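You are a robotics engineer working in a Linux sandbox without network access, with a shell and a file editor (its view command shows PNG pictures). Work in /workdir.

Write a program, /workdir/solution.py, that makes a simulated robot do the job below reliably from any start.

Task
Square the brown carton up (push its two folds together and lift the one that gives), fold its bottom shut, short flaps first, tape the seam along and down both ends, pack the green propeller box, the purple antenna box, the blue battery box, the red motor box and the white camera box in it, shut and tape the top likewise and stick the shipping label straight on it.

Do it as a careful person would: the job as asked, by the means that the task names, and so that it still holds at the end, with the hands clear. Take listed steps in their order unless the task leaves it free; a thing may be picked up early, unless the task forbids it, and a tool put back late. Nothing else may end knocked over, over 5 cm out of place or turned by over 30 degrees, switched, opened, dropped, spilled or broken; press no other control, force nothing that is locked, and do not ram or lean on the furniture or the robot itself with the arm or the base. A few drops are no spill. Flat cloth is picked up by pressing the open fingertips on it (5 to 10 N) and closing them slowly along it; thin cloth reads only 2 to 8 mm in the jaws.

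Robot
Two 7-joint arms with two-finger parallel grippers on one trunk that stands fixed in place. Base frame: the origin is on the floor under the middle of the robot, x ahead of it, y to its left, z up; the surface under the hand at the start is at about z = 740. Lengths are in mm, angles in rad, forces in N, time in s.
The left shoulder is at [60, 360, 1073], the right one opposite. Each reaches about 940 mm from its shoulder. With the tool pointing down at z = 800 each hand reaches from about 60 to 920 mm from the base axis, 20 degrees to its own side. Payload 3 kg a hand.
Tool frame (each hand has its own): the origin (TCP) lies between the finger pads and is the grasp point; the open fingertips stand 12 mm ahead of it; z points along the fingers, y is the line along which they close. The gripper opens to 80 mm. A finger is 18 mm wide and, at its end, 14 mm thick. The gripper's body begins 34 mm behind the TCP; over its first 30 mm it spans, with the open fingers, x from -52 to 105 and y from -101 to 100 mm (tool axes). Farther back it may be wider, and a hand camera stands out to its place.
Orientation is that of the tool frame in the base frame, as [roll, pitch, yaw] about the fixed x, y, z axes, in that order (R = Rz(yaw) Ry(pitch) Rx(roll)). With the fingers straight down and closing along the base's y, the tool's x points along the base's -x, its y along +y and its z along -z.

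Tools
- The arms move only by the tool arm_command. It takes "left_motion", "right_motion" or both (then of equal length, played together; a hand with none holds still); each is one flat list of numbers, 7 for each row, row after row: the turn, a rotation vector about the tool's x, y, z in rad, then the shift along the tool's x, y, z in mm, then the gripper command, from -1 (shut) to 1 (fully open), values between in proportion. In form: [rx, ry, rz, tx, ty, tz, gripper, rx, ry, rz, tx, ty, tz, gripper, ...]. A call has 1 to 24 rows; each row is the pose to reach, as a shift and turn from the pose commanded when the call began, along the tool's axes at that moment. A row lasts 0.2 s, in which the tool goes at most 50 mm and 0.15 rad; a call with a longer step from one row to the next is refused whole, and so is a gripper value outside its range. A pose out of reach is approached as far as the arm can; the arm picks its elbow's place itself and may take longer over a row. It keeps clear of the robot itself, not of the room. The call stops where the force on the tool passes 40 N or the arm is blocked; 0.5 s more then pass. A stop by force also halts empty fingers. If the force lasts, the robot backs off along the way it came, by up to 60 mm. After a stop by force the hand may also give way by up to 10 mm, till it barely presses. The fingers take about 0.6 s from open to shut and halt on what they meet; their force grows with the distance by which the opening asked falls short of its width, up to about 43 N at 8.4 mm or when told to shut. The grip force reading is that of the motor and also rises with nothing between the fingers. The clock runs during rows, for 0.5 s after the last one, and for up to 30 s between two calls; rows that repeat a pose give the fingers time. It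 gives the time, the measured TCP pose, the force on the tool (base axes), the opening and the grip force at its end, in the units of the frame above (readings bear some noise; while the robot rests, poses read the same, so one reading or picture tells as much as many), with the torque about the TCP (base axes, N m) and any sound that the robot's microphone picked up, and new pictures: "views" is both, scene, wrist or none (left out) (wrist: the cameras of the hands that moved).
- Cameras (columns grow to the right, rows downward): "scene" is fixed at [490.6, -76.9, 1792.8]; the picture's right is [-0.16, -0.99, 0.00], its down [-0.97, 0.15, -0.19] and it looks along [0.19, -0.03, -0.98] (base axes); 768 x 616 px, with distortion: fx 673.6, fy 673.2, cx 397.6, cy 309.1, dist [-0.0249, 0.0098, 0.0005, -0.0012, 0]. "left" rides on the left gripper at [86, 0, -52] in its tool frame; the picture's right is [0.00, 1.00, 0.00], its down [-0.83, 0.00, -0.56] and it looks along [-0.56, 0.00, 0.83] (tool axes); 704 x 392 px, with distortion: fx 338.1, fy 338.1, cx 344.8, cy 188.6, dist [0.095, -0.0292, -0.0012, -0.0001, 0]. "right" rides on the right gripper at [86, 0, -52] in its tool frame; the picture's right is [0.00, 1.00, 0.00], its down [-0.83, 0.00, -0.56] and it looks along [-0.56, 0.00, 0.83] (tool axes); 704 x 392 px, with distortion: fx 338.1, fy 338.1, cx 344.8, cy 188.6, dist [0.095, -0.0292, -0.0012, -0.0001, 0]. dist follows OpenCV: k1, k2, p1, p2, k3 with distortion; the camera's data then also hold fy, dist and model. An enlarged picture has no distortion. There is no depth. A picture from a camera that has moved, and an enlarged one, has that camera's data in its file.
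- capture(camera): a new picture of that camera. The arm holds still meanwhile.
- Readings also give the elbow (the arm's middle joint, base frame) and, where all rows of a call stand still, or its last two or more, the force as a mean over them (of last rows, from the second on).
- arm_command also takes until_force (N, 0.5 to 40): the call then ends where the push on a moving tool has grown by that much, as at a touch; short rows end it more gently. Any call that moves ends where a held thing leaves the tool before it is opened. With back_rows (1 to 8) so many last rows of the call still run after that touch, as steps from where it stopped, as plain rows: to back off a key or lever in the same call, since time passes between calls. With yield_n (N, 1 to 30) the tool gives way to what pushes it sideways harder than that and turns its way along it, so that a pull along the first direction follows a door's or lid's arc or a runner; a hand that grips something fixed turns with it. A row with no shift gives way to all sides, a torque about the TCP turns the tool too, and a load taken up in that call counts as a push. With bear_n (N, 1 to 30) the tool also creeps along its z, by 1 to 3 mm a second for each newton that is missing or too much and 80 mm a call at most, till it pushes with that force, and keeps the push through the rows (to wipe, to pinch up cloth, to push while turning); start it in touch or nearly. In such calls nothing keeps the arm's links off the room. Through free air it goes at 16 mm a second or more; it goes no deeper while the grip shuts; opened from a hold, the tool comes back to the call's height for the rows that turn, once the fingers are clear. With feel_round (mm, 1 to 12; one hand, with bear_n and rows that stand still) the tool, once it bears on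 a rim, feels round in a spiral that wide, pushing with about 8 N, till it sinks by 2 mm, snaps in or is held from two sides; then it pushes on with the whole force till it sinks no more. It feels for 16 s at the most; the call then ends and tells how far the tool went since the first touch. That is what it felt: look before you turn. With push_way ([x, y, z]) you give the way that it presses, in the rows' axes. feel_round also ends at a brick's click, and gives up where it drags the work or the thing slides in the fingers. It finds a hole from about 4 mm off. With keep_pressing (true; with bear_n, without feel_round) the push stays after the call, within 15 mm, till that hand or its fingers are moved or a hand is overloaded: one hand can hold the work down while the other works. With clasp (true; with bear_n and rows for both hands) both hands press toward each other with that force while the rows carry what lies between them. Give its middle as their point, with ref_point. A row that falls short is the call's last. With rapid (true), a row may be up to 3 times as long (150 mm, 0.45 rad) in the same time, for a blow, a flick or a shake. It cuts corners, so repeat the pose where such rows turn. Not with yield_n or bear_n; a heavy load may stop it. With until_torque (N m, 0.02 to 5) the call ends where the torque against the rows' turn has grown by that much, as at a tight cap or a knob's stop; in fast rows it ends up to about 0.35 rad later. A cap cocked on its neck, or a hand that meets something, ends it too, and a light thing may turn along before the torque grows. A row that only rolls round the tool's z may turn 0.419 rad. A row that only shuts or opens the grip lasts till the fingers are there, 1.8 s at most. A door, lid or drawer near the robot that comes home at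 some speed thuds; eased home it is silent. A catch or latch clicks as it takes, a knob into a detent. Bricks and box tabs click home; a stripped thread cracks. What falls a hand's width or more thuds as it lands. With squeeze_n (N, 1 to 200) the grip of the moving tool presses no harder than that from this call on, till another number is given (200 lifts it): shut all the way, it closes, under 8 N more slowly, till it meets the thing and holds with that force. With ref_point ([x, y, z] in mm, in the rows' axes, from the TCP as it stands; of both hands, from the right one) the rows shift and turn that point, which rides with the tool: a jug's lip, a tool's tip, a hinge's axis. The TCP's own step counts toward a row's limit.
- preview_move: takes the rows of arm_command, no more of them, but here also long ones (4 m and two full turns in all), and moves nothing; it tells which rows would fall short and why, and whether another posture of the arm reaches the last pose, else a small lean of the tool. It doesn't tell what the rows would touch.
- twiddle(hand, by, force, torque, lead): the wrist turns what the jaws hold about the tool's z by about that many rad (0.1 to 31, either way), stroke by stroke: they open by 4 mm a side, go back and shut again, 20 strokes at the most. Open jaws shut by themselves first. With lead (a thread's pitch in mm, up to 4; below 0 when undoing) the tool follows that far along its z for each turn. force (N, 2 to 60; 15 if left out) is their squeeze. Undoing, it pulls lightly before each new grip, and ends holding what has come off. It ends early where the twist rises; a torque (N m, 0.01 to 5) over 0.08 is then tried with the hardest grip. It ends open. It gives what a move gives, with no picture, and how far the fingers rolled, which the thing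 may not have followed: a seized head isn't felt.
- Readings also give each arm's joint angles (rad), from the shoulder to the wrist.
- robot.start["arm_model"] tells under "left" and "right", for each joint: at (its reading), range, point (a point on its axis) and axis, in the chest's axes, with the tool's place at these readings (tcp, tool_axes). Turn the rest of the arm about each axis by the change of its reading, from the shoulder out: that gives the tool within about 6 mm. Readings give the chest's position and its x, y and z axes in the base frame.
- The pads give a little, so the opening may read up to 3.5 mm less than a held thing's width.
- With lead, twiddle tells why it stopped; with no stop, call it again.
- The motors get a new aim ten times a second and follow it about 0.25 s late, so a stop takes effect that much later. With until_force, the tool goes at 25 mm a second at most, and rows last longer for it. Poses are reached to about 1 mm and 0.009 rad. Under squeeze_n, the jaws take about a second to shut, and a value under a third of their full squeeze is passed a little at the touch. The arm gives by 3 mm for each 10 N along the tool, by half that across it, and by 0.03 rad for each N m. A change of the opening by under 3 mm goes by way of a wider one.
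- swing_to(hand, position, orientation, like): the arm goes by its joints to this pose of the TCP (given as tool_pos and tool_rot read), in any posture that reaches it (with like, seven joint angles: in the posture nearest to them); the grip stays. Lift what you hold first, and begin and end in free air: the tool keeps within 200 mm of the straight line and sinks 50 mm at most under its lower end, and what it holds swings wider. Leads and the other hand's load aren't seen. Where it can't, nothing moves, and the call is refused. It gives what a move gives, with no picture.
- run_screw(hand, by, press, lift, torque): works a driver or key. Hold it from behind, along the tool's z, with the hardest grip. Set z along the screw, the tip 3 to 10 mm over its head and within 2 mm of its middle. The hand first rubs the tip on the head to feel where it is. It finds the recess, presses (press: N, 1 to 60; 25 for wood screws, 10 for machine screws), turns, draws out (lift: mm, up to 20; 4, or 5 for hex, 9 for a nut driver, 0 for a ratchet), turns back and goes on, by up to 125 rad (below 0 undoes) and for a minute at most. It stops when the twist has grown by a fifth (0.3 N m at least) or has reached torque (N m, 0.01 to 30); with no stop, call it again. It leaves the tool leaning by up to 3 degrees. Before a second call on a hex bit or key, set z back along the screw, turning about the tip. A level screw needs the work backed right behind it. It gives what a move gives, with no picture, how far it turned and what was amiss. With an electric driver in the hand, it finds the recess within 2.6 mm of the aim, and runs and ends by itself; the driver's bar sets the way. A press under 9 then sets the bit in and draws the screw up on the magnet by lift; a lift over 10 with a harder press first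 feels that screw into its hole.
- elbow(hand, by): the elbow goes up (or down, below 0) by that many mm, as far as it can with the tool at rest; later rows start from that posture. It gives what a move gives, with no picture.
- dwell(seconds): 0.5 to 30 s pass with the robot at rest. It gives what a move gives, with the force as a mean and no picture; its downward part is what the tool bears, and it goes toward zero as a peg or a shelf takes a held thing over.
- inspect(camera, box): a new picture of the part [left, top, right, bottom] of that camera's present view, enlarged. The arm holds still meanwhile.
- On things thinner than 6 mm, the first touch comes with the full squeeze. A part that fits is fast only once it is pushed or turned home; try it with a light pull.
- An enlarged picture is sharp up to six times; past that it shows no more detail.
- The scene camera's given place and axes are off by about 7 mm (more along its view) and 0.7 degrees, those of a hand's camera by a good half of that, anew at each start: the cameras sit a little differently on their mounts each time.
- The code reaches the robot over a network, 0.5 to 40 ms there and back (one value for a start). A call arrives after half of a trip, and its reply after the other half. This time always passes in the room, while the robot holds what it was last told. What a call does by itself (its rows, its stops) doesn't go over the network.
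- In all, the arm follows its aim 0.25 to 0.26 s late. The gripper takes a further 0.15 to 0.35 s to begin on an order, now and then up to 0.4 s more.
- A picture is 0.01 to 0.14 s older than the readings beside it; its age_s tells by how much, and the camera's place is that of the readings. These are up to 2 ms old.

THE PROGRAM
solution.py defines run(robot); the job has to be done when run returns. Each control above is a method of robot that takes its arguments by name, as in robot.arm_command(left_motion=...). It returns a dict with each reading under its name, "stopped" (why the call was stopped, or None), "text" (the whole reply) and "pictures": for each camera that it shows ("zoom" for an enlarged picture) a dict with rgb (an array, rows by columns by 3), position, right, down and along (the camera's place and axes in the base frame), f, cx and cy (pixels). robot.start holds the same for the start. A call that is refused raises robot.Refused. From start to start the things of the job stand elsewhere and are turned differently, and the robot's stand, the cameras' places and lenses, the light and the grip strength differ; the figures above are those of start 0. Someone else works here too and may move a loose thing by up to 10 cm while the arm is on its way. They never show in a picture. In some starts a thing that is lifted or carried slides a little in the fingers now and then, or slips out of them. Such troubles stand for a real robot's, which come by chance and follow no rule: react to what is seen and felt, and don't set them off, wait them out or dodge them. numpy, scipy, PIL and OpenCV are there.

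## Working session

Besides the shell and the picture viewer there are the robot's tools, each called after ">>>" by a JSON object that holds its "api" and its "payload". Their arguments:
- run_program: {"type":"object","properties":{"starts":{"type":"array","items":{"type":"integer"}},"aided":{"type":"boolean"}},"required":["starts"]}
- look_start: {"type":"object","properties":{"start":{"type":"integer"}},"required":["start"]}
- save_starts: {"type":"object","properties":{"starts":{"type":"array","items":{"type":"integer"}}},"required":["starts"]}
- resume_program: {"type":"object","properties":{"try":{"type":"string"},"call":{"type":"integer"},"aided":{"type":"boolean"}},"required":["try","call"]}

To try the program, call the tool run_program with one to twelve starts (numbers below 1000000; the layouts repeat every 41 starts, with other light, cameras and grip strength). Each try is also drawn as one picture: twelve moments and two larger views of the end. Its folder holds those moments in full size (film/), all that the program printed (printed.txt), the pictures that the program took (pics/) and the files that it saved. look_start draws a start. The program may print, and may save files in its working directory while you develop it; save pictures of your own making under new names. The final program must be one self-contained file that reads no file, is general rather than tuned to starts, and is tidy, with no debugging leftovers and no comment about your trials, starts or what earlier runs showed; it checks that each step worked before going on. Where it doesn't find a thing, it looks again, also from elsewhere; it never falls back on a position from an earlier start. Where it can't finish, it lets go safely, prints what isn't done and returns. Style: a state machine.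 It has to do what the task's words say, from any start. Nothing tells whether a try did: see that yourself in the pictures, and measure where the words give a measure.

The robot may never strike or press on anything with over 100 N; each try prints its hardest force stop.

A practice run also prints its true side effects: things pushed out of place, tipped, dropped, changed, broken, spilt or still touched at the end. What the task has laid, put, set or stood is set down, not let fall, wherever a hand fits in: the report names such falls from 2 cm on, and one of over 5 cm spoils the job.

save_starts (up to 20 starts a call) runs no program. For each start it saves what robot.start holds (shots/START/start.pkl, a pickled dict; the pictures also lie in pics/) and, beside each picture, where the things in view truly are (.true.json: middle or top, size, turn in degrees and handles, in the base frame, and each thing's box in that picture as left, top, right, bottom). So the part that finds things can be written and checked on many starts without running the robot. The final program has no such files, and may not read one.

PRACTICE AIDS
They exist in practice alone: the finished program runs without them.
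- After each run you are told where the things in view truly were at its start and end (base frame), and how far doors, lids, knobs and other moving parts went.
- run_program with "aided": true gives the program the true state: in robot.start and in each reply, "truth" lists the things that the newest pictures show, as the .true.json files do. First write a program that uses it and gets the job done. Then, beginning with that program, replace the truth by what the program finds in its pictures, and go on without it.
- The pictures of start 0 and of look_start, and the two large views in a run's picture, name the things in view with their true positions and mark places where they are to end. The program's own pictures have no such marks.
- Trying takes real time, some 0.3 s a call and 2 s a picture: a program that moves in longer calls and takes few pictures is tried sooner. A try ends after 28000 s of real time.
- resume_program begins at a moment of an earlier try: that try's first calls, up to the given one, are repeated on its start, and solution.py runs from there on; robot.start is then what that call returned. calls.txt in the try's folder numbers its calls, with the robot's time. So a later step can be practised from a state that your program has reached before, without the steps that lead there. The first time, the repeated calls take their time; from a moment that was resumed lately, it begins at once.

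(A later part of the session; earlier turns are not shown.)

```bash
cd /workdir; cat src/60_planning*; cat dev/wrap.py dev/build.py
```

```text
# ---------------------------------------------------------------- planning

WORK_POSES, TAPING_POSES = work_poses()
SPREAD = (0, 0, -75, -75)       # the top flaps during packing
# Per box: the pitch at which it is taken by its end (None: upright, in the middle), and the hand's x and y in the
# carton. The two long boxes go on the floor and the others on top of them, where the fingers can set them down.
PACKING = {'green': (24, 34, -26), 'purple': (28, 28, 26), 'blue': (None, 12, 26),
           'red': (None, 25, -24), 'white': (None, -25, -25)}
Move = namedtuple('Move', 'name hand lifted pose place')


class Table:
    """What stands where, and the places and grasps that follow from it."""

    def __init__(self):
        self.edge = None
        self.shapes = {'gun': gun_shape(), 'feeder': feeder_shape(), 'board': board_shape(), 'shirts': shirts_shape()}
        self.sizes = dict(BOXES)
        self.places = {}
        self.spot = None            # where the carton is worked on

    def shape(self, name):
        return self.shapes.get(name) or box_shape(name, self.sizes[name])

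    def hull(self, name):
        return placed(self.shape(name).hull, self.places[name])

    def blocks(self, without=()):
        return [block for name in self.places if name not in without for block in self.hull(name)]

    def fixtures(self, without=()):
        return self.blocks((*BOXES, *without))

    def loose_boxes(self):
        return [name for name in BOXES if name in self.places]

    def work_balls(self):
        """The room that the hands, the gun and the carton need, in the frame of the spot."""
        hands = balls_along(WORK_POSES['left'] + WORK_POSES['right'])
        turning = np.column_stack([circle(0, 0, TABLE + 5, 138, 30), np.zeros(30)])
        floor = np.array([(x, y, TABLE + 5, 20) for x in range(-100, 101, 40) for y in range(-70, 71, 35)])
        gun = np.vstack([balls_along(p.opened(22) for p in TAPING_POSES)] + [gun_balls(p) for p in TAPING_POSES])
        return np.vstack([hands, turning, floor]), gun

    def choose_spot(self):
        """The place for the carton with the most room and reach to spare."""
        hands, gun = self.work_balls()
        pinch = label_pinch_pose().within(self.places['feeder'])
        pinch = balls_along([pinch, pinch.back(50)])
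        shut = [Block.spanning((-109, 109), (-79, 79), (TABLE, top_of('upright')))]
        filling = [Pose(np.array([x, -26, TABLE + 72]), downward(180 * (x < 0))) for x in (-35, 35)]
        fixtures, but_gun = self.fixtures(), self.fixtures(['gun'])

        def spare(spot):
            reach = [reach_left('right', p.within(spot)) for p in TAPING_POSES + WORK_POSES['right'][-3:]]
            reach += [reach_left('left', p.within(spot)) for p in filling]
            rooms = [min(reach) - 5, 478 - max(reach), spot.x - 130 - self.edge]
            if min(rooms) > -10:
                rooms += [clearance(balls_within(hands, spot), fixtures), clearance(balls_within(gun, spot), but_gun),
                          clearance(pinch, placed(shut, spot))]
            return -np.log(np.exp(-np.array(rooms) / 8).sum()) * 8 - 100 * (len(rooms) == 3) - abs(spot.yaw - 10) / 5

        spots = itertools.product(range(490, 611, 12), range(-290, -30, 15), range(-5, 31, 5))
        self.spot = max((Place(*spot) for spot in spots), key=spare)
        return spare(self.spot)

    def squaring_balls(self):
        """The room needed to square the carton and to clasp it, in the flat carton's frame."""
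        poses = [pose for hand in HANDS for pose in squaring_path(hand)[::4] + [fold_pose(hand, 2, 0, -12)]]
        poses += [clasp_pose(hand, half, TABLE + 120, -45).shifted(62 * Y) for hand in HANDS for half in (105, 140)]
        return np.vstack([balls_along(poses), block_balls(flat_shape().hull)])

    def choose_squaring_place(self):
        balls, fixtures = self.squaring_balls(), self.fixtures()

        def worth(place):
            room = min(clearance(balls_within(balls, place), fixtures), place.x - self.edge - 85, 25)
            return room - (place.gap(Place(self.spot.x - 80, self.spot.y - 50, 0)) + 4 * abs(place.yaw)) / 15

        places = itertools.product(range(440, 581, 20), range(-350, -49, 15), (-16, -8, 0, 8, 16))
        return max((Place(*place) for place in places), key=worth)

    @staticmethod
    def sweep(route):
        rim = block_balls(flat_shape().hull, 20)
        rim = rim[rim[:, 2] > TABLE + 10]
        return np.vstack([balls_within(rim, a.toward(b, share)) for a, b in zip(route, route[1:])
                          for share in np.linspace(0, 1, 2 + int(a.gap(b) / 15 + abs(a.yaw - b.yaw) / 4))])

    def choose_route(self, start, goal):
        """A way to slide the flat carton that touches no fixture and few boxes."""
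        start = start._replace(yaw=goal.yaw + wrap(start.yaw - goal.yaw))
        fixtures = self.fixtures()

        def cost(route):
            balls = self.sweep(route)
            struck = sum(clearance(balls, self.hull(name)) < 8 for name in self.loose_boxes())
            length = sum(a.gap(b) for a, b in zip(route, route[1:]))
            return 20 * max(0, 8 - clearance(balls, fixtures)) + 10 * struck + length / 25

        routes = [[start, goal]]
        for x, y in itertools.product((-50, 0, 50), (-50, 0, 50, 100)):
            middle = Place(max(goal.x + x, self.edge + 75), goal.y + y, 0)
            routes.append([start, middle._replace(yaw=start.yaw), middle._replace(yaw=goal.yaw), goal])
        return min(routes, key=cost)

    @staticmethod
    def roomiest(options, obstacles):
        """The best of some ways to take hold of a thing, or None if none is free."""
        best, most = None, -np.inf
        for pose, awkward in sorted(options, key=lambda option: option[1]):
            if 15 - awkward > most:
                balls = balls_along([pose, pose.back(30), pose.back(70), pose.shifted(40 * Z), pose.shifted(90 * Z)])
                room = min(clearance(balls, obstacles), np.min(balls[:, 2] - balls[:, 3]) - TABLE, 15)
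                if room > 4 and room - awkward > most:
                    best, most = pose, room - awkward
        return best

    def packing_grasp(self, name, place, carton):
        """The grasp with which a box can go straight into the carton, once those before it are packed."""
        pitch = PACKING[name][0]
        before = list(BOXES)[:list(BOXES).index(name) + 1]
        obstacles = self.blocks(before) + placed(carton_shape('upright', SPREAD).blocks, carton)
        return self.roomiest(grasps('left', place, self.sizes[name], [pitch or 0], pitch is not None), obstacles)

    def lifting_grasp(self, hand, name, place, obstacles):
        return self.roomiest(grasps(hand, place, self.sizes[name], (0, 15, -15, 30, -30, 45, -45), False), obstacles)

    def rim(self, name, place):
        return block_balls(placed(self.shape(name).hull, place), 12)

    def lifts(self, hand, name, obstacles, good):
        """Moves that lift a box to a good, free place."""
        here = self.places[name]
        grasp = self.lifting_grasp(hand, name, here, obstacles)
        if grasp is None:
            return
        places = [Place(x, y, here.yaw + azimuth - azimuth_of(grasp.axes)) for azimuth in (45, 0, -45, -90, -135, -180)
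                  for x in np.arange(max(self.edge + 70, 330), self.edge + 420, 25)
                  for y in np.arange(self.spot.y + 125, self.places['shirts'].y + 130, 25)]
        for place in sorted(places, key=lambda p: p.gap(here) + abs(wrap(p.yaw - here.yaw)) / 2):
            pose = grasp.carried(here, place)
            if (within_reach(hand, pose, pose.back(70)) and clearance(self.rim(name, place), obstacles) > 45
                    and clearance(balls_along([pose, pose.back(50)]), obstacles) > 10 and good(place)):
                yield Move(name, hand, True, grasp, place)

    def drags(self, hand, name, obstacles, good):
        """Moves that draw a box along the table to a good place, by a fingertip on its top."""
        here = self.places[name]
        least = min(clearance(self.rim(name, here), obstacles) - 1, 8)
        options = [option for option in presses(hand, here, self.sizes[name]) if self.roomiest([option], obstacles)]
        for length, way in itertools.product((35, 60, 100, 150, 200) if options else (), circle(0, 0, 0, 1, 16)):
            track = [Place(*(here() + way * d)[:2], here.yaw) for d in np.linspace(length, 0, length // 12)]
            if (track[0].x > self.edge + 60 and clearance(self.rim(name, track[0]), obstacles) > 12
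                    and clearance(np.vstack([self.rim(name, p) for p in track]), obstacles) > least and good(track[0])):
                for pose, _ in sorted(options, key=lambda option: option[1]):
                    path = [pose.carried(here, place) for place in track]
                    if within_reach(hand, path[0]) and clearance(balls_along(path[::2]), obstacles) > 4:
                        yield Move(name, hand, False, pose.shifted(-3 * way), track[0])

    def rearrangement(self, names, good, carton):
        """A move that brings one of some boxes to a good place.

        Failing that, it brings one to where the left hand can lift it, or else takes a neighbour away.
        """
        obstacles = {name: self.blocks([name]) + carton for name in self.loose_boxes()}

        def liftable(name, place):
            return self.lifting_grasp('left', name, place, obstacles[name])

        def gap(place):
            return min(place.gap(self.places[name]) for name in names)

        def aside(name, place):
            return gap(place) > 190 and good(name, place)

        stuck = [name for name in names if not liftable(name, self.places[name])]
        neighbours = [name for name in obstacles if 0 < gap(self.places[name]) < 170]
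        neighbours.sort(key=lambda name: gap(self.places[name]))
        for goal, chosen in ((good, names), (liftable, stuck), (aside, neighbours)):
            for means, hand, name in itertools.product((self.lifts, self.drags), HANDS, chosen):
                for move in means(hand, name, obstacles[name], functools.partial(goal, name)):
                    return move
        raise Trouble('found no way to move the box that is ' + ' or '.join(names))

    def far_boxes(self):
        return [name for name in self.loose_boxes()
                if not any(grasps('left', self.places[name], self.sizes[name], (0, 15, -15), False))]


# ======== development logging (not part of the final program)
import json as _json, time as _time, hashlib as _hl, traceback as _tb, sys as _sys
from numpy import array
_LOG = open('log.txt', 'w')
def _log(*a): print(*a, file=_LOG, flush=True)
def _r(v, n=1): return np.round(np.array(v, float), n).tolist()
class _Robot:
    def __init__(s, robot):
        s._r, s.start, s.Refused, s.n, s.t, s.truth = robot, robot.start, robot.Refused, FIRST_CALL, 0, {}
    def __getattr__(s, name):
        def call(**kw):
            r = getattr(s._r, name)(**kw); s.n += 1; s.t = r.get('time', s.t)
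            f = _sys._getframe(1); st = []
            while f and f.f_code.co_name != 'run':
                st.append('%s:%d' % (f.f_code.co_name, f.f_lineno)); f = f.f_back
            st = [x for x in st[::-1] if not x.startswith(('move:', 'go:', '_', '<', 'wrapped'))]
            t = '%d t%.0f %s %s' % (s.n, s.t, name if name != 'arm_command' else '', '>'.join(st))
            if name == 'capture':
                tr = r.get('truth') or []
                s.truth.update({x['name'].replace('brown carton', 'c'): x for x in tr})
                open('truth.jsonl', 'a').write(_json.dumps([s.n, kw['camera'], tr, s.job_state()]) + '\n')
                t += ' ' + kw['camera']
            else:
                for h in HANDS:
                    if h + '_motion' in kw or kw.get('hand') == h:
                        t += ' | %s %s F%s o%.1f q%s' % (h[0].upper(), _r(r[h + '_tool_pos']), _r(r[h + '_contact_force']), r[h + '_opening'], _r(r[h + '_joint angles']))
                if r.get('stopped'): t += ' STOP ' + r['stopped'][:110]
                if r.get('sound'): t += ' SOUND ' + str(r['sound'])
            _log(t)
            return r
        return call
    def job_state(s):
        j = s.job
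        return {'mounts': {h: [m.tolist() for m in v] for h, v in j.eyes.mounts.items()}, 'wood': {h: v.tolist() for h, v in j.eyes.wood.items()},
                'carton': j.carton and [j.carton.attitude, list(j.carton.place), list(j.carton.flaps), j.carton.skew], 'open': {h: j.arms.opening(h) for h in HANDS}}
def _true_carton(T):
    try:
        v = T['c']; out = 'true c%s y%s t%s ' % (v['centre'], v['yaw'], v.get('tilt'))
        w = [np.array(T[k]['centre']) for k in ('c left wall', 'c right wall') if k in T]
        if len(w) == 2: out += 'mid%s ' % _r((w[0] + w[1]) / 2)
        return out + ' '.join('%s=%g' % (''.join(x[0] for x in n.split()[1:]), v['now']) for n, v in sorted(T.items()) if 'now' in v)
    except KeyError: return ''
def _wrap(cls, name, after):
    old = getattr(cls, name)
    def wrapped(self, *a, **k):
        t0 = _time.process_time(); r = old(self, *a, **k); after(self, a, r, _time.process_time() - t0); return r
    setattr(cls, name, wrapped)
def _fc(j, a, r, t):
    _log('   FIT', r[0].attitude, _r(r[0].place), _r(r[0].flaps, 0), 'skew %.1f ev %.2f rad %d cpu %.1f' % (r[0].skew, r[1], a[2], t), _true_carton(j.robot.truth))
_wrap(Job, 'fit_carton', _fc)
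def _rec(j, a, r, t):
    n = a[0]; tr = [v for k, v in j.robot.truth.items() if k.startswith({'gun': 'red tape', 'feeder': 'shipping', 'red': 'red motor'}.get(n, n))]
    _log('   REC', n, r, _r(j.table.places.get(n, [])), 'cpu %.1f' % t, 'true', tr and (tr[0]['centre'], tr[0]['yaw'] + 90 * (n != 'gun'), tr[0].get('tilt')))
_wrap(Job, 'recognise', _rec)
_wrap(Table, 'rearrangement', lambda j, a, r, t: _log('   MOVE', r.name, r.hand, r.lifted, _r(r.pose.point), _r(r.place), 'cpu %.1f' % t))
_wrap(Table, 'choose_squaring_place', lambda j, a, r, t: _log('   PLAN edge', j.edge, 'spot', _r(j.spot), 'sq', _r(r), {k: _r(v, 0) for k, v in j.places.items()}))
_wrap(Eyes, 'trim', lambda j, a, r, t: _log('   MOUNT', a[0], _r(np.degrees(Rotation.from_matrix(j.mounts[a[0]][0]).as_rotvec()), 2), _r(j.mounts[a[0]][1])))
_wrap(Eyes, 'mount', lambda j, a, r, t: _log('   MOUNT0', a[0], r, _r(np.degrees(Rotation.from_matrix(j.mounts[a[0]][0]).as_rotvec()), 2), _r(j.mounts[a[0]][1])))
def _wrapf(name, fmt):
    old = globals()[name]
    def wrapped(*a, **k):
        r = old(*a, **k); s = fmt(a, r)
        if s: _log('    ', name, s)
        return r
    globals()[name] = wrapped
_wrapf('sure', lambda a, r: a[0] and '%s e%.2f c%.2f s%.2f' % (_r(a[0].place), a[0].edges, a[0].colour, a[0].seen))
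_wrapf('tape_cover', lambda a, r: '%.2f' % r)
_wrapf('area_inside', lambda a, r: r and '%s %d' % (a[1], r))
def _snapshot(j):
    with np.printoptions(threshold=10 ** 9, precision=6, linewidth=10 ** 9):
        return repr({'job': {k: getattr(j, k) for k in ('carton', 'squaring_place', 'route', 'loads', 'clasping', 'todo')}, 'eyes': {'mounts': j.eyes.mounts, 'wood': j.eyes.wood},
                     'table': {k: getattr(j.table, k) for k in ('edge', 'sizes', 'places', 'spot')}, 'arms': {'aim': j.arms.aim}})
class _Stop(BaseException): pass
def _state(name):
    old = getattr(Job, name)
    def wrapped(j):
        if name == STOP_AT[0]:
            STOP_AT[1] -= 1
        open('states.jsonl', 'a').write(_json.dumps([j.robot.n, name, _snapshot(j)]) + '\n')
        if name == STOP_AT[0] and STOP_AT[1] <= 0: raise _Stop
        _log('STATE', name, 'call', j.robot.n, 't %.0f' % j.robot.t)
        try: return old(j)
        except Exception as e:
            _log('TROUBLE', name, repr(e)); _TR.append(1)
            if len(_TR) > MAX_TROUBLE: print('dev stop:', name, e, 'call', j.robot.n); _log(_tb.format_exc()); raise _Stop
            raise
    setattr(Job, name, wrapped)
_TR = []
for _n in [n for n in vars(Job)][list(vars(Job)).index('survey'):]:
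    if callable(vars(Job)[_n]) and not _n.startswith('_'): _state(_n)
def run(robot):
    r = _Robot(robot); j = r.job = Job(r)
    if SAVED:
        d = eval(SAVED[2])
        for k, o in (('job', j), ('eyes', j.eyes), ('table', j.table), ('arms', j.arms)): vars(o).update(d[k])
    try: j.run(*SAVED[1:2])
    except _Stop: pass
    except Exception: _log(_tb.format_exc()); print(_tb.format_exc()[-600:])
    print('end t %.0f calls %d' % (r.t, r.n))
"""build.py [final] [stop=state:n] [max=n] [resume=runs/xxx:call]"""
import sys,glob,json
o=dict(a.split('=') if '=' in a else (a,1) for a in sys.argv[1:])
s=''.join(open(f).read()+('\n' if i else '\n') for i,f in enumerate(sorted(glob.glob('/workdir/src/[1-9]*.py'))))
import re
s=re.sub(r'\n{4,}','\n\n\n',s).rstrip('\n')+'\n'
if 'final' not in o:
    saved=[]; first=0
    if 'resume' in o:
        d,c=o['resume'].split(':'); first=int(c)
        saved=[x for x in map(json.loads,open(f'/workdir/{d}/states.jsonl')) if x[0]==first][0 if 'firststate' in o else -1]
        if 'state' in o: saved[1]=o['state']
    st=o.get('stop','none:1').split(':')
    s+=f"\nSAVED={saved!r}\nFIRST_CALL={first}\nSTOP_AT=[{st[0]!r},{int(st[1]) if len(st)>1 else 1}]\nMAX_TROUBLE={int(o.get('max',99))}\n"+open('/workdir/dev/wrap.py').read()
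open('/workdir/solution.py','w').write(s); compile(s,'solution.py','exec'); print(len(s.splitlines()),'lines')
```

```bash
cd /workdir; sed -n 1,330p src/70_job.py
```

```text
# ---------------------------------------------------------------- the job

SURVEY = [{hand: Pose(np.array([540, y, HIGH + 20]), rot(X, 8 * SIDE[hand]) @ downward(-90 * SIDE[hand]), 80)
           for hand, y in zip(HANDS, ys)} for ys in ((400, -630), (130, -330))]
REST = {hand: Pose(np.array([440, -120 + 460 * SIDE[hand], HIGH]), downward(-60 * SIDE[hand]), 80) for hand in HANDS}
FACE = {'inverted': 'bottom', 'upright': 'top'}
STEPS = ['square the carton', 'shut the bottom', 'tape the bottom', *(f'pack the {name} box' for name in BOXES),
         'shut the top', 'tape the top', 'stick the label']
RESUME = {'slide': 'clear', 'square': 'assess', 'stand': 'assess', 'flip': 'assess', 'take_gun': 'fold_longs',
          'tape': 'fold_longs', 'stick': 'rub'}       # where to go on after trouble, if not with the same state
PATIENCE = {'clear': 20, 'pack': 9, 'slide': 6}       # how often a state may run for one step of the job
Carton = namedtuple('Carton', 'attitude place flaps skew', defaults=[(0, 0, 0, 0), 0.0])


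def sure(fit):
    return fit is not None and fit.edges > .4 and fit.colour > .3 and fit.seen > .35


class Job:
    """The state machine: each state is a method that gives the name of the next one."""

    def __init__(self, robot):
        self.robot, self.arms, self.eyes, self.table = robot, Arms(robot), Eyes(robot), Table()
        self.carton = None
        self.squaring_place = self.route = None
        self.loads = {}             # per hand, the pose at which it can set down what it holds
        self.clasping = False
        self.todo = list(STEPS)
        self.visits = Counter()

    def run(self, state='survey'):
        while state:
            self.visits[state, self.todo[0]] += 1
            if self.visits[state, self.todo[0]] > PATIENCE.get(state, 4):
                break
            try:
                state = getattr(self, state)()
            except (Trouble, self.robot.Refused) as trouble:
                print(f'{state}: {trouble}')
                self.let_go()
                state = RESUME.get(state, state)
        self.let_go()
        print('Not done: ' + ', '.join(self.todo) if self.todo else 'The job is done.')

    def finished(self, step):
        if step in self.todo:
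            self.todo.remove(step)

    # ------------------------------------------------------------ looking

    def carton_blocks(self):
        if self.carton.attitude == 'flat':
            return placed(flat_shape().hull, self.carton.place)
        return placed(carton_shape(self.carton.attitude, self.carton.flaps, self.carton.skew).blocks, self.carton.place)

    def travel(self, **poses):
        self.arms.travel(poses, HIGH if self.carton.attitude == 'inverted' else HIGH - 70)

    def pictures_from(self, **poses):
        self.travel(**poses)
        return [self.eyes.look(hand) for hand in poses]

    def watch_pose(self, hand, side_on=None):
        """From the hand's side at the carton, with the wrist turned as it is unless told otherwise."""
        if side_on is None:
            side_on = self.arms.pose(hand).axes[:, 0] @ (SIDE[hand] * Y - Z) < -.5
        axes = sideways(hand, 70) if side_on else downward(-90 * SIDE[hand], -16)
        middle = {'flat': TABLE, 'lying': TABLE + 80, 'inverted': TABLE + 150, 'upright': TABLE + 90}
        return gaze(self.carton.place(z=middle[self.carton.attitude]), axes, 400)

    def fit_carton(self, views, carton, radius):
        """The carton as these views show it near a guess, and the evidence for it."""
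        if carton.attitude == 'flat':
            fit = (find_large(flat_shape(), views, carton.place, radius, np.arange(-180, 180, 6)) if radius
                   else find_near(flat_shape(), views, carton.place))
            return carton._replace(place=fit.place), fit.edges - .1
        fit = find_carton(views, carton.attitude, carton.place, carton.flaps, carton.skew, radius)
        return Carton(carton.attitude, fit.place, fit.extra[:4], fit.extra[4]), fit.edges

    def locate_carton(self, views=None, others=()):
        """Find the carton, which may also be in one of some other states. Looks from elsewhere if need be."""
        for attempt in range(3):
            if attempt or not views:
                views = self.pictures_from(**{hand: self.watch_pose(hand, (None, False, True)[attempt]) for hand in HANDS})
            for radius in (0, 130):
                carton, evidence = max((self.fit_carton(views, guess, radius) for guess in (self.carton, *others)),
                                       key=lambda found: found[1])
                if evidence > .3:
                    self.carton = carton
                    return views
        raise Trouble('the carton is not to be seen')

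    def recognise(self, name, views):
        """Note where these views show a loose thing. Tells whether they do."""
        table, screens = self.table, self.carton_blocks() if self.carton.attitude != 'flat' else ()
        last = table.places.get(name)
        fit = last and find_near(table.shape(name), views, last, screens)
        if not sure(fit) and name in BOXES:
            length, width, height = BOXES[name]
            for size in ((length, width, height), (length, height, width)):
                fit = find_box(views, name, size, screens)
                if sure(fit):
                    table.sizes[name] = size
                    break
        elif not sure(fit):
            fit = find_gun(views, screens) if name == 'gun' else find_feeder(views)
        if sure(fit):
            table.places[name] = fit.place
        return sure(fit)

    def find(self, name, hand):
        """Look for a thing from where the hand is, then from farther off and from other sides."""
        point = self.table.places[name](z=TABLE) if name in self.table.places else np.array([620, 100, TABLE])
        poses = [drawn_in(hand, gaze(point, downward(azimuth * SIDE[hand]), 460)) for azimuth in (0, -90)]
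        if self.recognise(name, [self.eyes.look(hand)]):
            return
        for pose in poses + [poses_of_both[hand] for poses_of_both in SURVEY]:
            if self.recognise(name, self.pictures_from(**{hand: pose})):
                return
        raise Trouble(f'the {name} thing is not to be seen')

    def reach_for(self, name, hand, pose, offset):
        """Bring a hand near its pose at a thing and look again. Gives the corrected pose, or None if the thing has moved."""
        before, near = self.table.places[name], pose.shifted(offset)
        self.travel(**{hand: near})
        self.find(name, hand)
        now = self.table.places[name]
        stayed = now.gap(before) < 10 and abs(wrap(now.yaw - before.yaw)) < 8
        return pose.carried(before, now) if stayed and np.linalg.norm(self.arms.pose(hand).point - near.point) < 25 else None

    # ------------------------------------------------------------ handling

    def rest(self, hand):
        if np.linalg.norm(self.arms.pose(hand).point - REST[hand].point) > 20:
            self.travel(**{hand: REST[hand]})

    def pick_up(self, hand, pose, width, squeeze):
        self.arms.go(hand, pose.back(35))
        self.arms.go(hand, pose.back(25))
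        if self.arms.go(hand, pose, until_force=8, step=5, loaded=True):
            raise Trouble('something is in the way of the fingers')
        if abs(self.arms.grip(hand, 0, squeeze_n=squeeze) + 1.5 - width) > 5:
            raise Trouble(f'the fingers shut to {self.arms.opening(hand):.0f} mm instead of {width} mm')
        self.loads[hand] = pose

    def set_down(self, hand):
        pose = self.loads[hand]
        held = pose.opened(None)
        self.travel(**{hand: held.shifted(35 * Z)})
        self.arms.go(hand, held.shifted(22 * Z))
        self.arms.touch(hand, held.shifted(-8 * Z), 4)
        del self.loads[hand]
        self.arms.grip(hand, pose.opening)
        self.arms.go(hand, self.arms.pose(hand).back(40).opened(None))

    def press_and_slide(self, hand, path, force):
        """Set the fingertips on a thing and take it along."""
        self.arms.go(hand, path[0].shifted(12 * Z))
        if not self.arms.touch(hand, path[0].shifted(-10 * Z), 3):
            raise Trouble('the fingers found nothing to press on')
        sunk = (self.arms.pose(hand).point - path[0].point) * Z
        self.arms.bear(hand, [pose.shifted(sunk) for pose in path[:1] * 4 + path[1:]], -Z, force, step=12, turn=4)
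        self.arms.go(hand, self.arms.pose(hand).shifted(30 * Z).opened(None))

    def rearrange(self, names, good):
        """Make one move that brings some boxes nearer to good places."""
        move = self.table.rearrangement(names, good, self.carton_blocks())
        self.rest('right' if move.hand == 'left' else 'left')
        pose = self.reach_for(move.name, move.hand, move.pose, -70 * move.pose.axes[:, 2])
        if pose is None:
            return
        goal = pose.carried(self.table.places[move.name], move.place)
        if move.lifted:
            self.pick_up(move.hand, pose, pose.opening - 24, 25)
            self.arms.go(move.hand, pose.shifted(60 * Z).opened(None), step=20, loaded=True)
            self.loads[move.hand] = goal
            self.set_down(move.hand)
        else:
            self.press_and_slide(move.hand, [pose, goal], 4)
        self.table.places[move.name] = move.place
        self.arms.go(move.hand, drawn_in(move.hand, goal.back(90).opened(80)))
        self.find(move.name, move.hand)

    def carry(self, pose_of, half, start, end, lift):
        """Clasp the carton between both hands and set it down anew; start and end are (place, height, twist)."""
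        def both(stages, **options):
            self.arms.move({hand: [pose_of(hand, half + gap, z + up, twist).within(place)
                                   for (place, z, twist), gap, up in stages] for hand in HANDS}, **options)

        self.travel(**{hand: pose_of(hand, half + 60, start[1] + 110, start[2]).within(start[0]) for hand in HANDS})
        both([(start, 45, 40), (start, 30, 0)])
        both([(start, 18, 0)])
        both([(start, -4.5, 0)] * 3, step=6, loaded=True)
        if (self.arms.force('left') - self.arms.force('right')) @ start[0].axes[:, 1] < 4:
            raise Trouble('the hands do not hold the carton')
        self.clasping = True
        way = [((start[0].toward(end[0], share), lift, np.interp(share, [0, 1], [start[2], end[2]])), -4.5, 0)
               for share in np.linspace(0, 1, 13)]
        both(way + [(end, -4.5, 8)], step=25, loaded=True)
        both([(end, -4.5, 0)], step=4, loaded=True)
        self.clasping = False
        both([(end, 20, 0), (end, 50, 30)], step=20, loaded=True)

    def let_go(self):
        """Set down whatever is held, and take both hands clear."""
        arms = self.arms

        def unclasp():
            arms.move({hand: [arms.aim[hand].shifted(-130 * Z)] for hand in HANDS}, until_force=5, step=5, loaded=True)

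        def withdraw(hand):
            arms.go(hand, drawn_in(hand, arms.pose(hand).back(25).shifted(10 * Z).opened(None)))

        def unload(hand):
            if hand in self.loads and arms.opening(hand) > 8:
                arms.rise([hand], HIGH + 60 if self.carton.attitude == 'inverted' else HIGH)
                self.set_down(hand)
            self.loads.pop(hand, None)
            arms.grip(hand, max(arms.opening(hand), 12))

        actions = [unclasp] if self.clasping else []
        actions += [functools.partial(action, hand) for action in (withdraw, unload) for hand in HANDS[::-1]]
        self.clasping = False
        for action in actions + [lambda: arms.travel(REST)]:
            try:
                action()
            except (Trouble, self.robot.Refused) as trouble:
                print(f'while letting go: {trouble}')

    # ------------------------------------------------------------ states

    def survey(self):
        """Calibrate the hands' cameras, find everything and choose where to work."""
        eyes, table = self.eyes, self.table
        mounted = {hand: eyes.mount(hand) for hand in HANDS}
        views = {hand: [] for hand in HANDS}
        for poses in SURVEY:
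            self.arms.travel(poses)
            for hand in HANDS:
                mounted[hand] = mounted[hand] or eyes.mount(hand)
                views[hand].append(eyes.look(hand))
        for hand in HANDS:
            eyes.learn_wood(hand, views[hand])
        flat = find_large(flat_shape(), [views['left'][1], *views['right']], Place(620, -220, 0), 250,
                          np.arange(-180, 180, 6)).place
        self.carton = Carton('flat', flat)
        from_sides = self.locate_carton()
        flat = self.carton.place
        from_front = self.pictures_from(**{hand: gaze(flat(z=TABLE) + 135 * SIDE[hand] * Y, downward(), 400)
                                           for hand in HANDS})
        for hand, *pair in zip(HANDS, from_sides, from_front):
            views[hand] += pair
            eyes.trim(hand, views[hand], flat_shape(), flat)
        self.locate_carton(from_sides + from_front)
        overview = views['left'][:2] + views['right'][:2]
        table.edge = find_table_edge(overview)
        table.places['board'] = find_large(table.shape('board'), [*overview[1:], *from_front], Place(880, -250, 0), 200,
                                           np.arange(-35, 36, 4)).place
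        table.places['shirts'] = find_large(table.shape('shirts'), views['left'][:1], Place(700, 350, 0), 200, [0]).place
        for name in ('gun', 'feeder', *BOXES):
            if not self.recognise(name, overview):
                self.rest('left' if name == 'gun' else 'right')
                self.find(name, 'right' if name == 'gun' else 'left')
        table.choose_spot()
        self.squaring_place = table.choose_squaring_place()
        return 'clear'

    def clear(self):
        """Move the boxes out of the room that the work on the carton needs."""
        table = self.table
        self.route = table.choose_route(self.carton.place, self.squaring_place)
        needed = np.vstack([balls_within(np.vstack(table.work_balls()), table.spot), table.sweep(self.route),
                            balls_within(table.squaring_balls(), self.squaring_place)])

        def room(name, place):
            return clearance(needed, placed(table.shape(name).hull, place))

        names = [name for name in BOXES if room(name, table.places[name]) < 8 or name in table.far_boxes()]
        if names:
            self.rearrange(names, lambda name, place: room(name, place) > 25 and table.packing_grasp(name, place, table.spot))
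            return 'clear'
        return 'slide'

    def slide(self):
        """Slide the flat carton to the place where it is squared."""
        before = self.carton.place
        self.locate_carton()
        here = self.carton.place
        if here.gap(before) > 25:
            return 'clear'
        if here.gap(self.squaring_place) < 15 and abs(wrap(here.yaw - self.squaring_place.yaw)) < 7:
            return 'square'
        route = [here._replace(yaw=self.route[0].yaw + wrap(here.yaw - self.route[0].yaw)), *self.route[1:]]
        quarter = 90 * round((45 - (route[0].yaw + route[-1].yaw) / 2) / 90)
        press = fingertip([0, -25, TABLE + 12], downward(quarter), 80)
        path = [press.within(a.toward(b, share)) for a, b in zip(route, route[1:]) for share in np.linspace(0, 1, 5)]
        self.travel(left=REST['left'], right=path[0].shifted(50 * Z))
        self.press_and_slide('right', path, 12)
        self.carton = self.carton._replace(place=route[-1])
        self.locate_carton()
        self.route = [self.carton.place, self.squaring_place]
        return 'slide'

    def square(self):
        """Push the folds together, lift the one that gives, and bend the carton past square."""
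        arms, before = self.arms, self.carton.place
        self.locate_carton(self.pictures_from(**{hand: fold_pose(hand, 2, 0, -10).within(before).shifted(170 * Z).opened(80)
                                                 for hand in HANDS}))
        place = self.carton.place
        if place.gap(before) > 25:
            return 'clear'
        for gap, up in ((14, 20), (10, 4), (7, 0), (5, 0)):
            arms.both(lambda hand: [fold_pose(hand, 2, 0, -gap).shifted(up * Z)], place)
        arms.both(squaring_path, place, step=12, turn=4.5, loaded=True)
        for hand, shifts in (('right', ((0, -30, 0), (0, -50, 20), (0, -100, 50))), ('left', ((0, 25, 0), (0, 60, 100)))):
            arms.go(hand, *(arms.aim[hand].shifted(place.axes @ shift) for shift in shifts), step=6, loaded=True)
        self.carton = Carton('lying', place.moved(0, 62), skew=-11)
        return 'assess'

    def assess(self):
        """See how the carton lies, and go on from there."""
        spot, place = self.table.spot, self.carton.place
        if 'tape the bottom' in self.todo:
            flat = place if self.carton.attitude == 'flat' else place.moved(0, -62)
            guesses = [Carton('flat', flat), Carton('lying', flat.moved(0, 62), skew=-11)]
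            if 'square the carton' not in self.todo:
                guesses = [guesses[1], Carton('inverted', spot.moved(turn=90), skew=10)]
        else:
            guesses = [Carton('inverted', place, (90,) * 4), Carton('upright', spot)]
```

```bash
cd /workdir; sed -n 331,640p src/70_job.py
```

```text
        self.locate_carton(others=[guess for guess in guesses if guess.attitude != self.carton.attitude])
        attitude = self.carton.attitude
        if attitude != 'flat':
            self.finished('square the carton')
        if attitude == 'inverted':
            return 'fold_shorts' if 'tape the bottom' in self.todo else 'flip'
        return {'flat': 'clear', 'lying': 'stand', 'upright': 'spread'}[attitude]

    def stand(self):
        """Stand the carton on the spot, bottom up and crosswise."""
        lying, spot = self.carton, self.table.spot
        middle = TABLE + CARD / 2 + HALF_SHORT * np.cos(np.radians(lying.skew))
        start = lying.place.moved(0, STAND_OFFSET * np.tan(np.radians(lying.skew)))
        self.carry(clasp_pose, HALF_LONG + CARD / 2, (start, middle + STAND_OFFSET, -45),
                   (spot.moved(STAND_OFFSET), MIDDLE['inverted'] - 1, 45), TABLE + 190)
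        self.carton = Carton('inverted', spot.moved(turn=90), skew=-lying.skew)
        return 'assess'

    def fold_shorts(self):
        attitude = self.carton.attitude
        least, rest = {'inverted': (66, 76), 'upright': (44, 52)}[attitude]
        for _ in range(3):
            place = self.carton.place
            self.travel(**{hand: short_flap_path(hand, attitude)[0].within(place) for hand in HANDS})
            self.arms.both(lambda hand: short_flap_path(hand, attitude)[1:2], place)
            self.arms.both(lambda hand: short_flap_path(hand, attitude)[2:], place, step=10)
            self.carton = self.carton._replace(flaps=(rest, rest, *self.carton.flaps[2:]))
            self.locate_carton()
            if min(self.carton.flaps[:2]) > least:
                break
        return 'turn' if attitude == 'inverted' else 'fold_longs'

    def turn(self):
        """Turn the inverted carton lengthwise by one of its long flaps."""
        here, spot = self.carton.place, self.table.spot
        if here.gap(spot) < 15 and abs(here.yaw - spot.yaw) < 6:
            return 'fold_longs'
        wall = rot(Z, -self.carton.skew) @ [0, -HALF_SHORT, MIDDLE['inverted'] + LONG_HINGE]
        grasp = Pose(wall + rot(X, -self.carton.flaps[2]) @ Z * 63, DOWN, 50)
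        self.travel(left=REST['left'], right=grasp.within(here).back(60))
        self.pick_up('right', grasp.within(here), CARD, 200)
        del self.loads['right']
        held = grasp.opened(0)
        self.arms.go('right', *(held.shifted(6 * Z).within(here.toward(spot, share)) for share in np.linspace(0, 1, 19)),
                     held.within(spot), loaded=True)
        self.arms.grip('right', 40)
        self.carton = self.carton._replace(place=spot)
        self.locate_carton()
        return 'turn'

    def fold_longs(self):
        """Bend the long flaps flat; the left hand then holds both down while the right one leaves."""
        arms = self.arms
        if self.visits['fold_longs', self.todo[0]] > 1 or self.todo[0].startswith('tape'):
            self.locate_carton()
        attitude, place, flaps, _ = self.carton
        paths = {hand: [pose.within(place) for pose in closing_path(hand, attitude, angle)]
                 for hand, angle in zip(HANDS, flaps[:1:-1])}

        def close(*hands):
            self.travel(**{hand: paths[hand][0] for hand in hands})
            arms.move({hand: paths[hand][1:2] for hand in hands})
            arms.move({hand: paths[hand][2:3] for hand in hands}, step=15)
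            arms.move({hand: paths[hand][3:] for hand in hands}, step=15, loaded=True)
            if max(np.linalg.norm(arms.force(hand)) for hand in hands) > 18:
                raise Trouble('the long flaps do not go down')

        if attitude == 'upright' and min(flaps[2:]) < -25:
            hold = [fingertip([0, 45, MIDDLE[attitude] + SHORT_HINGE + up], downward(-90, -10), 80).within(place)
                    for up in (110, 62, 1)]
            self.travel(left=hold[0], right=paths['right'][0])
            arms.go('left', hold[1])
            arms.go('left', hold[2], step=12)
            close('right')
            arms.go('left', hold[0].shifted(place.axes @ [0, 100, 30]), loaded=True)
            close('left')
        else:
            close(*HANDS)
        arms.go('left', *(long_flap_pose('left', attitude, *stage).within(place)
                          for stage in ((70, 45), (45, 45), (20, 45), (0, 45, 15), (0, 130, 60))), loaded=True)
        self.travel(left=straddle_pose(attitude, 0, 30, 110).within(place))
        arms.go('left', straddle_pose(attitude, 0, 8, 60).within(place))
        arms.go('left', straddle_pose(attitude, 0, 8).within(place))
        arms.go('left', *(straddle_pose(attitude, angle).within(place) for angle in range(0, 91, 10)),
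                straddle_pose(attitude, 90, 0, -7).within(place), step=8, loaded=True)
        if not 4 < arms.force('left')[2] < 30:
            raise Trouble('the left hand does not hold the flaps down')
        arms.go('right', *(long_flap_pose('right', attitude, *stage).within(place) for stage in ((90, 45, 15), (0, 150, 70))))
        self.carton = self.carton._replace(flaps=(90,) * 4)
        self.finished(f'shut the {FACE[attitude]}')
        return 'take_gun'

    def take_gun(self):
        grasp = Pose(GUN_GRIP + GUN_HEIGHT * Z, DOWN, 60)
        pose = self.reach_for('gun', 'right', grasp.within(self.table.places['gun']), 130 * Z)
        if pose is None:
            return 'take_gun'
        self.pick_up('right', pose, 22, 200)
        self.arms.go('right', drawn_in('right', pose.shifted(280 * Z).opened(0)), step=30, loaded=True)
        return 'tape'

    def tape(self):
        """Roll the tape up the far end, along the seam and down the near end, and cut it."""
        arms, (attitude, place, _, _) = self.arms, self.carton
        top, lengthwise = top_of(attitude), place.axes[:, 0]

        def roller(x, up, lean, y=0.0):
            return gun_pose(x, top + up, lean, y).within(place)

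        def reached():
            pose = arms.pose('right')
            x, _, z = place.local(pose.point + pose.axes @ DOWN @ (ROLLER - GUN_GRIP))
            return x, z - top

        def feel(x, up, lean):
            if not arms.touch('right', roller(x, up, lean), 3):
                raise Trouble('the roller did not meet the carton')
            return reached()

        arms.go('right', roller(80, 60, 0, -200), roller(FAR_WALL + 20, 35, 0), roller(FAR_WALL + 20, -10, 8),
                roller(FAR_WALL + 18, -WALL_TAPE, FAR_LEAN))
        arms.go('right', roller(FAR_WALL + 12, -WALL_TAPE, FAR_LEAN))
        x, up = feel(FAR_WALL - 25, -WALL_TAPE, FAR_LEAN)
        slip = x - FAR_WALL
        arms.bear('right', [roller(x, up, FAR_LEAN)] * 4 + [roller(x, -6, FAR_LEAN)], -lengthwise, 4.5, step=5)
        arms.go('right', roller(x + 2, 8, FAR_LEAN), roller(x, 22, 10), roller(103 + slip, 24, 2), step=6)
        x, up = feel(103 + slip, -5, 2)
        arms.bear('right', [roller(x, up, 2)] * 4 + [roller(slip - 5, up, 2)], -Z, 8, step=6, keep_pressing=True)

        held = arms.pose('left').opened(None)
        arms.go('left', held.shifted(30 * Z), held.shifted(place.axes @ [-20, 120, 60]),
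                *(steady_pose(attitude, *stage).within(place) for stage in ((50, 60), (20,))))
        arms.go('left', steady_pose(attitude, 10).within(place))
        arms.go('left', steady_pose(attitude, -8).within(place), step=5, loaded=True)

        x, up = reached()
        along = [roller(np.interp(share, [0, 1], [x, slip * .6 - 103]), up, np.interp(share, [0, 1], [2, NEAR_LEAN]))
                 for share in np.linspace(0, 1, 8)]
        arms.bear('right', along[:1] * 2 + along, -Z, 6.5, step=8, turn=2.5)
        x, up = reached()
        arms.go('right', roller(x - 8, up + 3, NEAR_LEAN), roller(x - 28, up, NEAR_LEAN),
                roller(x - 28, up - 21, NEAR_LEAN), step=5)
        x, down = feel(x, up - 21, NEAR_LEAN)
        arms.bear('right', [roller(x, down, NEAR_LEAN)] * 4 + [roller(x, up - 12 - WALL_TAPE, NEAR_LEAN)],
                  lengthwise, 4.5, step=5)
        x, up = reached()
        arms.go('right', roller(x - 1, up, -29), turn=2.3)
        arms.go('right', roller(x - 35, up, -29), step=6, loaded=True)
        arms.go('right', roller(x - 45, 40, -20), roller(-60, 60, 0, -220))
        arms.go('left', *(steady_pose(attitude, *stage).within(place) for stage in ((20,), (100, 100))), loaded=True)
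        return 'put_gun'

    def put_gun(self):
        if 'right' in self.loads:
            self.set_down('right')
        return 'check_tape'

    def check_tape(self):
        attitude, place = self.carton[:2]
        top = top_of(attitude)
        views = self.pictures_from(**{hand: gaze(place(70 * SIDE[hand], 0, top - 20),
                                                 downward(place.yaw - 90 * SIDE[hand] - 45, -25), 290) for hand in HANDS})
        self.locate_carton(views)
        covers = []
        for hand, view in zip(HANDS, views):
            seam = np.array([(x * SIDE[hand], 0, top) for x in range(0, 96, 5)], float)
            end = np.array([(108.6 * SIDE[hand], 0, top - down) for down in range(15, 46, 3)], float)
            covers += [tape_cover(view, self.carton.place, points) for points in (seam, end)]
        if min(covers) < .5 and self.visits['check_tape', self.todo[0]] == 1:
            return 'fold_longs'
        if min(covers) < .5:
            print(f'The tape on the {FACE[attitude]} may have a gap.')
        self.finished(f'tape the {FACE[attitude]}')
        return 'flip' if attitude == 'inverted' else 'peel'

    def flip(self):
        """Turn the carton over, its taped bottom down."""
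        self.carry(flip_pose, HALF_SHORT + CARD / 2, (self.carton.place, MIDDLE['inverted'] - FLIP_OFFSET, -180),
                   (self.table.spot, MIDDLE['upright'] + FLIP_OFFSET, 0), TABLE + 185)
        self.carton = Carton('upright', self.table.spot)
        return 'assess'

    def spread(self):
        place = self.carton.place
        self.travel(**{hand: spreading_path(hand)[0].within(place) for hand in HANDS})
        self.arms.both(lambda hand: spreading_path(hand)[1:2], place)
        self.arms.both(lambda hand: spreading_path(hand)[2:3], place)
        self.arms.both(lambda hand: spreading_path(hand)[3:], place, step=15, loaded=True)
        self.carton = self.carton._replace(flaps=SPREAD)
        self.locate_carton()
        return 'pack' if max(self.carton.flaps[2:]) < -55 else 'spread'

    def pack(self):
        """See what is in the carton, and put the next box in."""
        arms, table = self.arms, self.table
        above = gaze(self.carton.place(z=TABLE + 20), downward(self.carton.place.yaw, 22), 330)
        views = self.pictures_from(left=above, right=self.watch_pose('right', True))
        self.locate_carton(views)
        for name, (length, width, _) in BOXES.items():
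            if area_inside(views[0], name, self.carton.place) > .35 * length * width:
                self.finished(f'pack the {name} box')
                table.places.pop(name, None)
        if not table.loose_boxes():
            return 'fold_shorts'
        name = table.loose_boxes()[0]
        while not table.packing_grasp(name, table.places[name], self.carton.place):
            self.rearrange([name], lambda box, place: table.packing_grasp(box, place, self.carton.place))
            return 'pack'
        grasp = table.packing_grasp(name, table.places[name], self.carton.place)
        pose = self.reach_for(name, 'left', grasp, -70 * grasp.axes[:, 2])
        if pose is None:
            return 'pack'
        width = pose.opening - 24
        self.pick_up('left', pose, width, 25)
        arms.go('left', pose.shifted(60 * Z).opened(None), step=20, loaded=True)
        _, x, y = PACKING[name]
        inside = Pose(np.array([x, y, TABLE + 72]), downward(0 if x > 0 else -180))
        self.travel(left=inside.within(self.carton.place).raised(TABLE + 250))
        self.carton, _ = self.fit_carton([self.eyes.look(hand) for hand in HANDS], self.carton, 0)
        inside = inside.within(self.carton.place)
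        arms.go('left', inside.shifted(110 * Z))
        arms.go('left', inside, until_force=4, step=5)
        if arms.pose('left').point[2] > inside.point[2] + 16:
            raise Trouble(f'the {name} box does not go down into the carton')
        del self.loads['left']
        arms.grip('left', width + 5)
        arms.go('left', inside.shifted(170 * Z), step=25, loaded=True)
        return 'pack'

    def peel(self):
        """Pinch the label's free end and draw it off the feeder."""
        arms = self.arms
        self.rest('right')
        pose = label_pinch_pose().within(self.table.places['feeder'])
        pose = self.reach_for('feeder', 'left', pose, 50 * Z - 50 * pose.axes[:, 2])
        if pose is None:
            return 'peel'
        feeder = self.table.places['feeder']
        arms.go('left', pose.back(45))
        arms.go('left', pose.back(30))
        arms.go('left', pose, step=8, loaded=True)
        arms.go('left', *(pose.shifted(up * Z).opened(0) for up in (0, 3, 6, 9, 10, 10, 10)), squeeze_n=200, loaded=True)
        arms.go('left', *(pose.shifted(feeder.axes @ [x, 0, up]).opened(0) for x, up in ((0, 15), (5, 35), (-5, 70), (-20, 120))),
                step=6, loaded=True)
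        left_behind = feeder.all(circle(20, 0, LABEL_HEIGHT, 20))
        if self.eyes.look('left').colour_at('white', left_behind).mean() > .5:
            raise Trouble('the label is still on the feeder')
        return 'stick'

    def stick(self):
        """Lay the label on, far end first; the right hand holds it there while the left one lets go."""
        arms = self.arms
        self.travel(left=label_laying_pose(0, 150).within(self.carton.place), right=self.watch_pose('right', True))
        self.carton, _ = self.fit_carton([self.eyes.look(hand) for hand in HANDS], self.carton, 0)
        place = self.carton.place
        arms.go('left', label_laying_pose(0, 95).within(place))
        arms.go('left', *(label_laying_pose(*stage).within(place)
                          for stage in ((0, 69), (-10, 58), (-19, 44), (-26, 30), (-30, 21), (-32, 15))), step=5)
        press = fingertip([36, 23, top_of('upright')], sideways('right', 60), 4, -9).within(place)
        arms.go('right', press.shifted(place.axes @ [0, -80, 60]), press.shifted(15 * Z))
        arms.go('right', press.shifted(8 * Z))
        arms.go('right', press.shifted(-4 * Z), step=3, loaded=True)
        arms.go('left', *[label_laying_pose(-32, 17, 10).within(place)] * 4,
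                label_laying_pose(-65, 20).within(place), step=3, loaded=True)
        arms.go('left', label_laying_pose(-80, 120).within(place), loaded=True)
        arms.go('right', press.shifted(15 * Z), press.shifted(place.axes @ [0, -150, 100]), loaded=True)
        return 'rub'

    def rub(self):
        """Press the label on all along, and see that it lies straight."""
        top = top_of('upright')
        views = self.locate_carton()
        place = self.carton.place
        label = find_large(label_shape(top), views, place.moved(0, 38), 40, np.arange(-20, 21, 4))
        if label.colour < .3:
            raise Trouble('the label is not on the carton')
        dabs = [fingertip([x, 0, top], DOWN, 20).within(label.place) for x in (38, 19, 0, -19, -38)]
        self.travel(left=dabs[0].shifted(40 * Z), right=self.watch_pose('right', True))
        for dab in dabs:
            self.arms.go('left', dab.shifted(10 * Z))
            self.arms.go('left', *[dab.shifted(-4 * Z)] * 3, dab.shifted(10 * Z), step=4, loaded=True)
        views = self.locate_carton()
        label = find_near(label_shape(top), views, label.place)
        if sure(label) and abs(wrap(label.place.yaw - self.carton.place.yaw, 180)) < 6:
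            self.finished('stick the label')
        return None


def run(robot):
    Job(robot).run()
```

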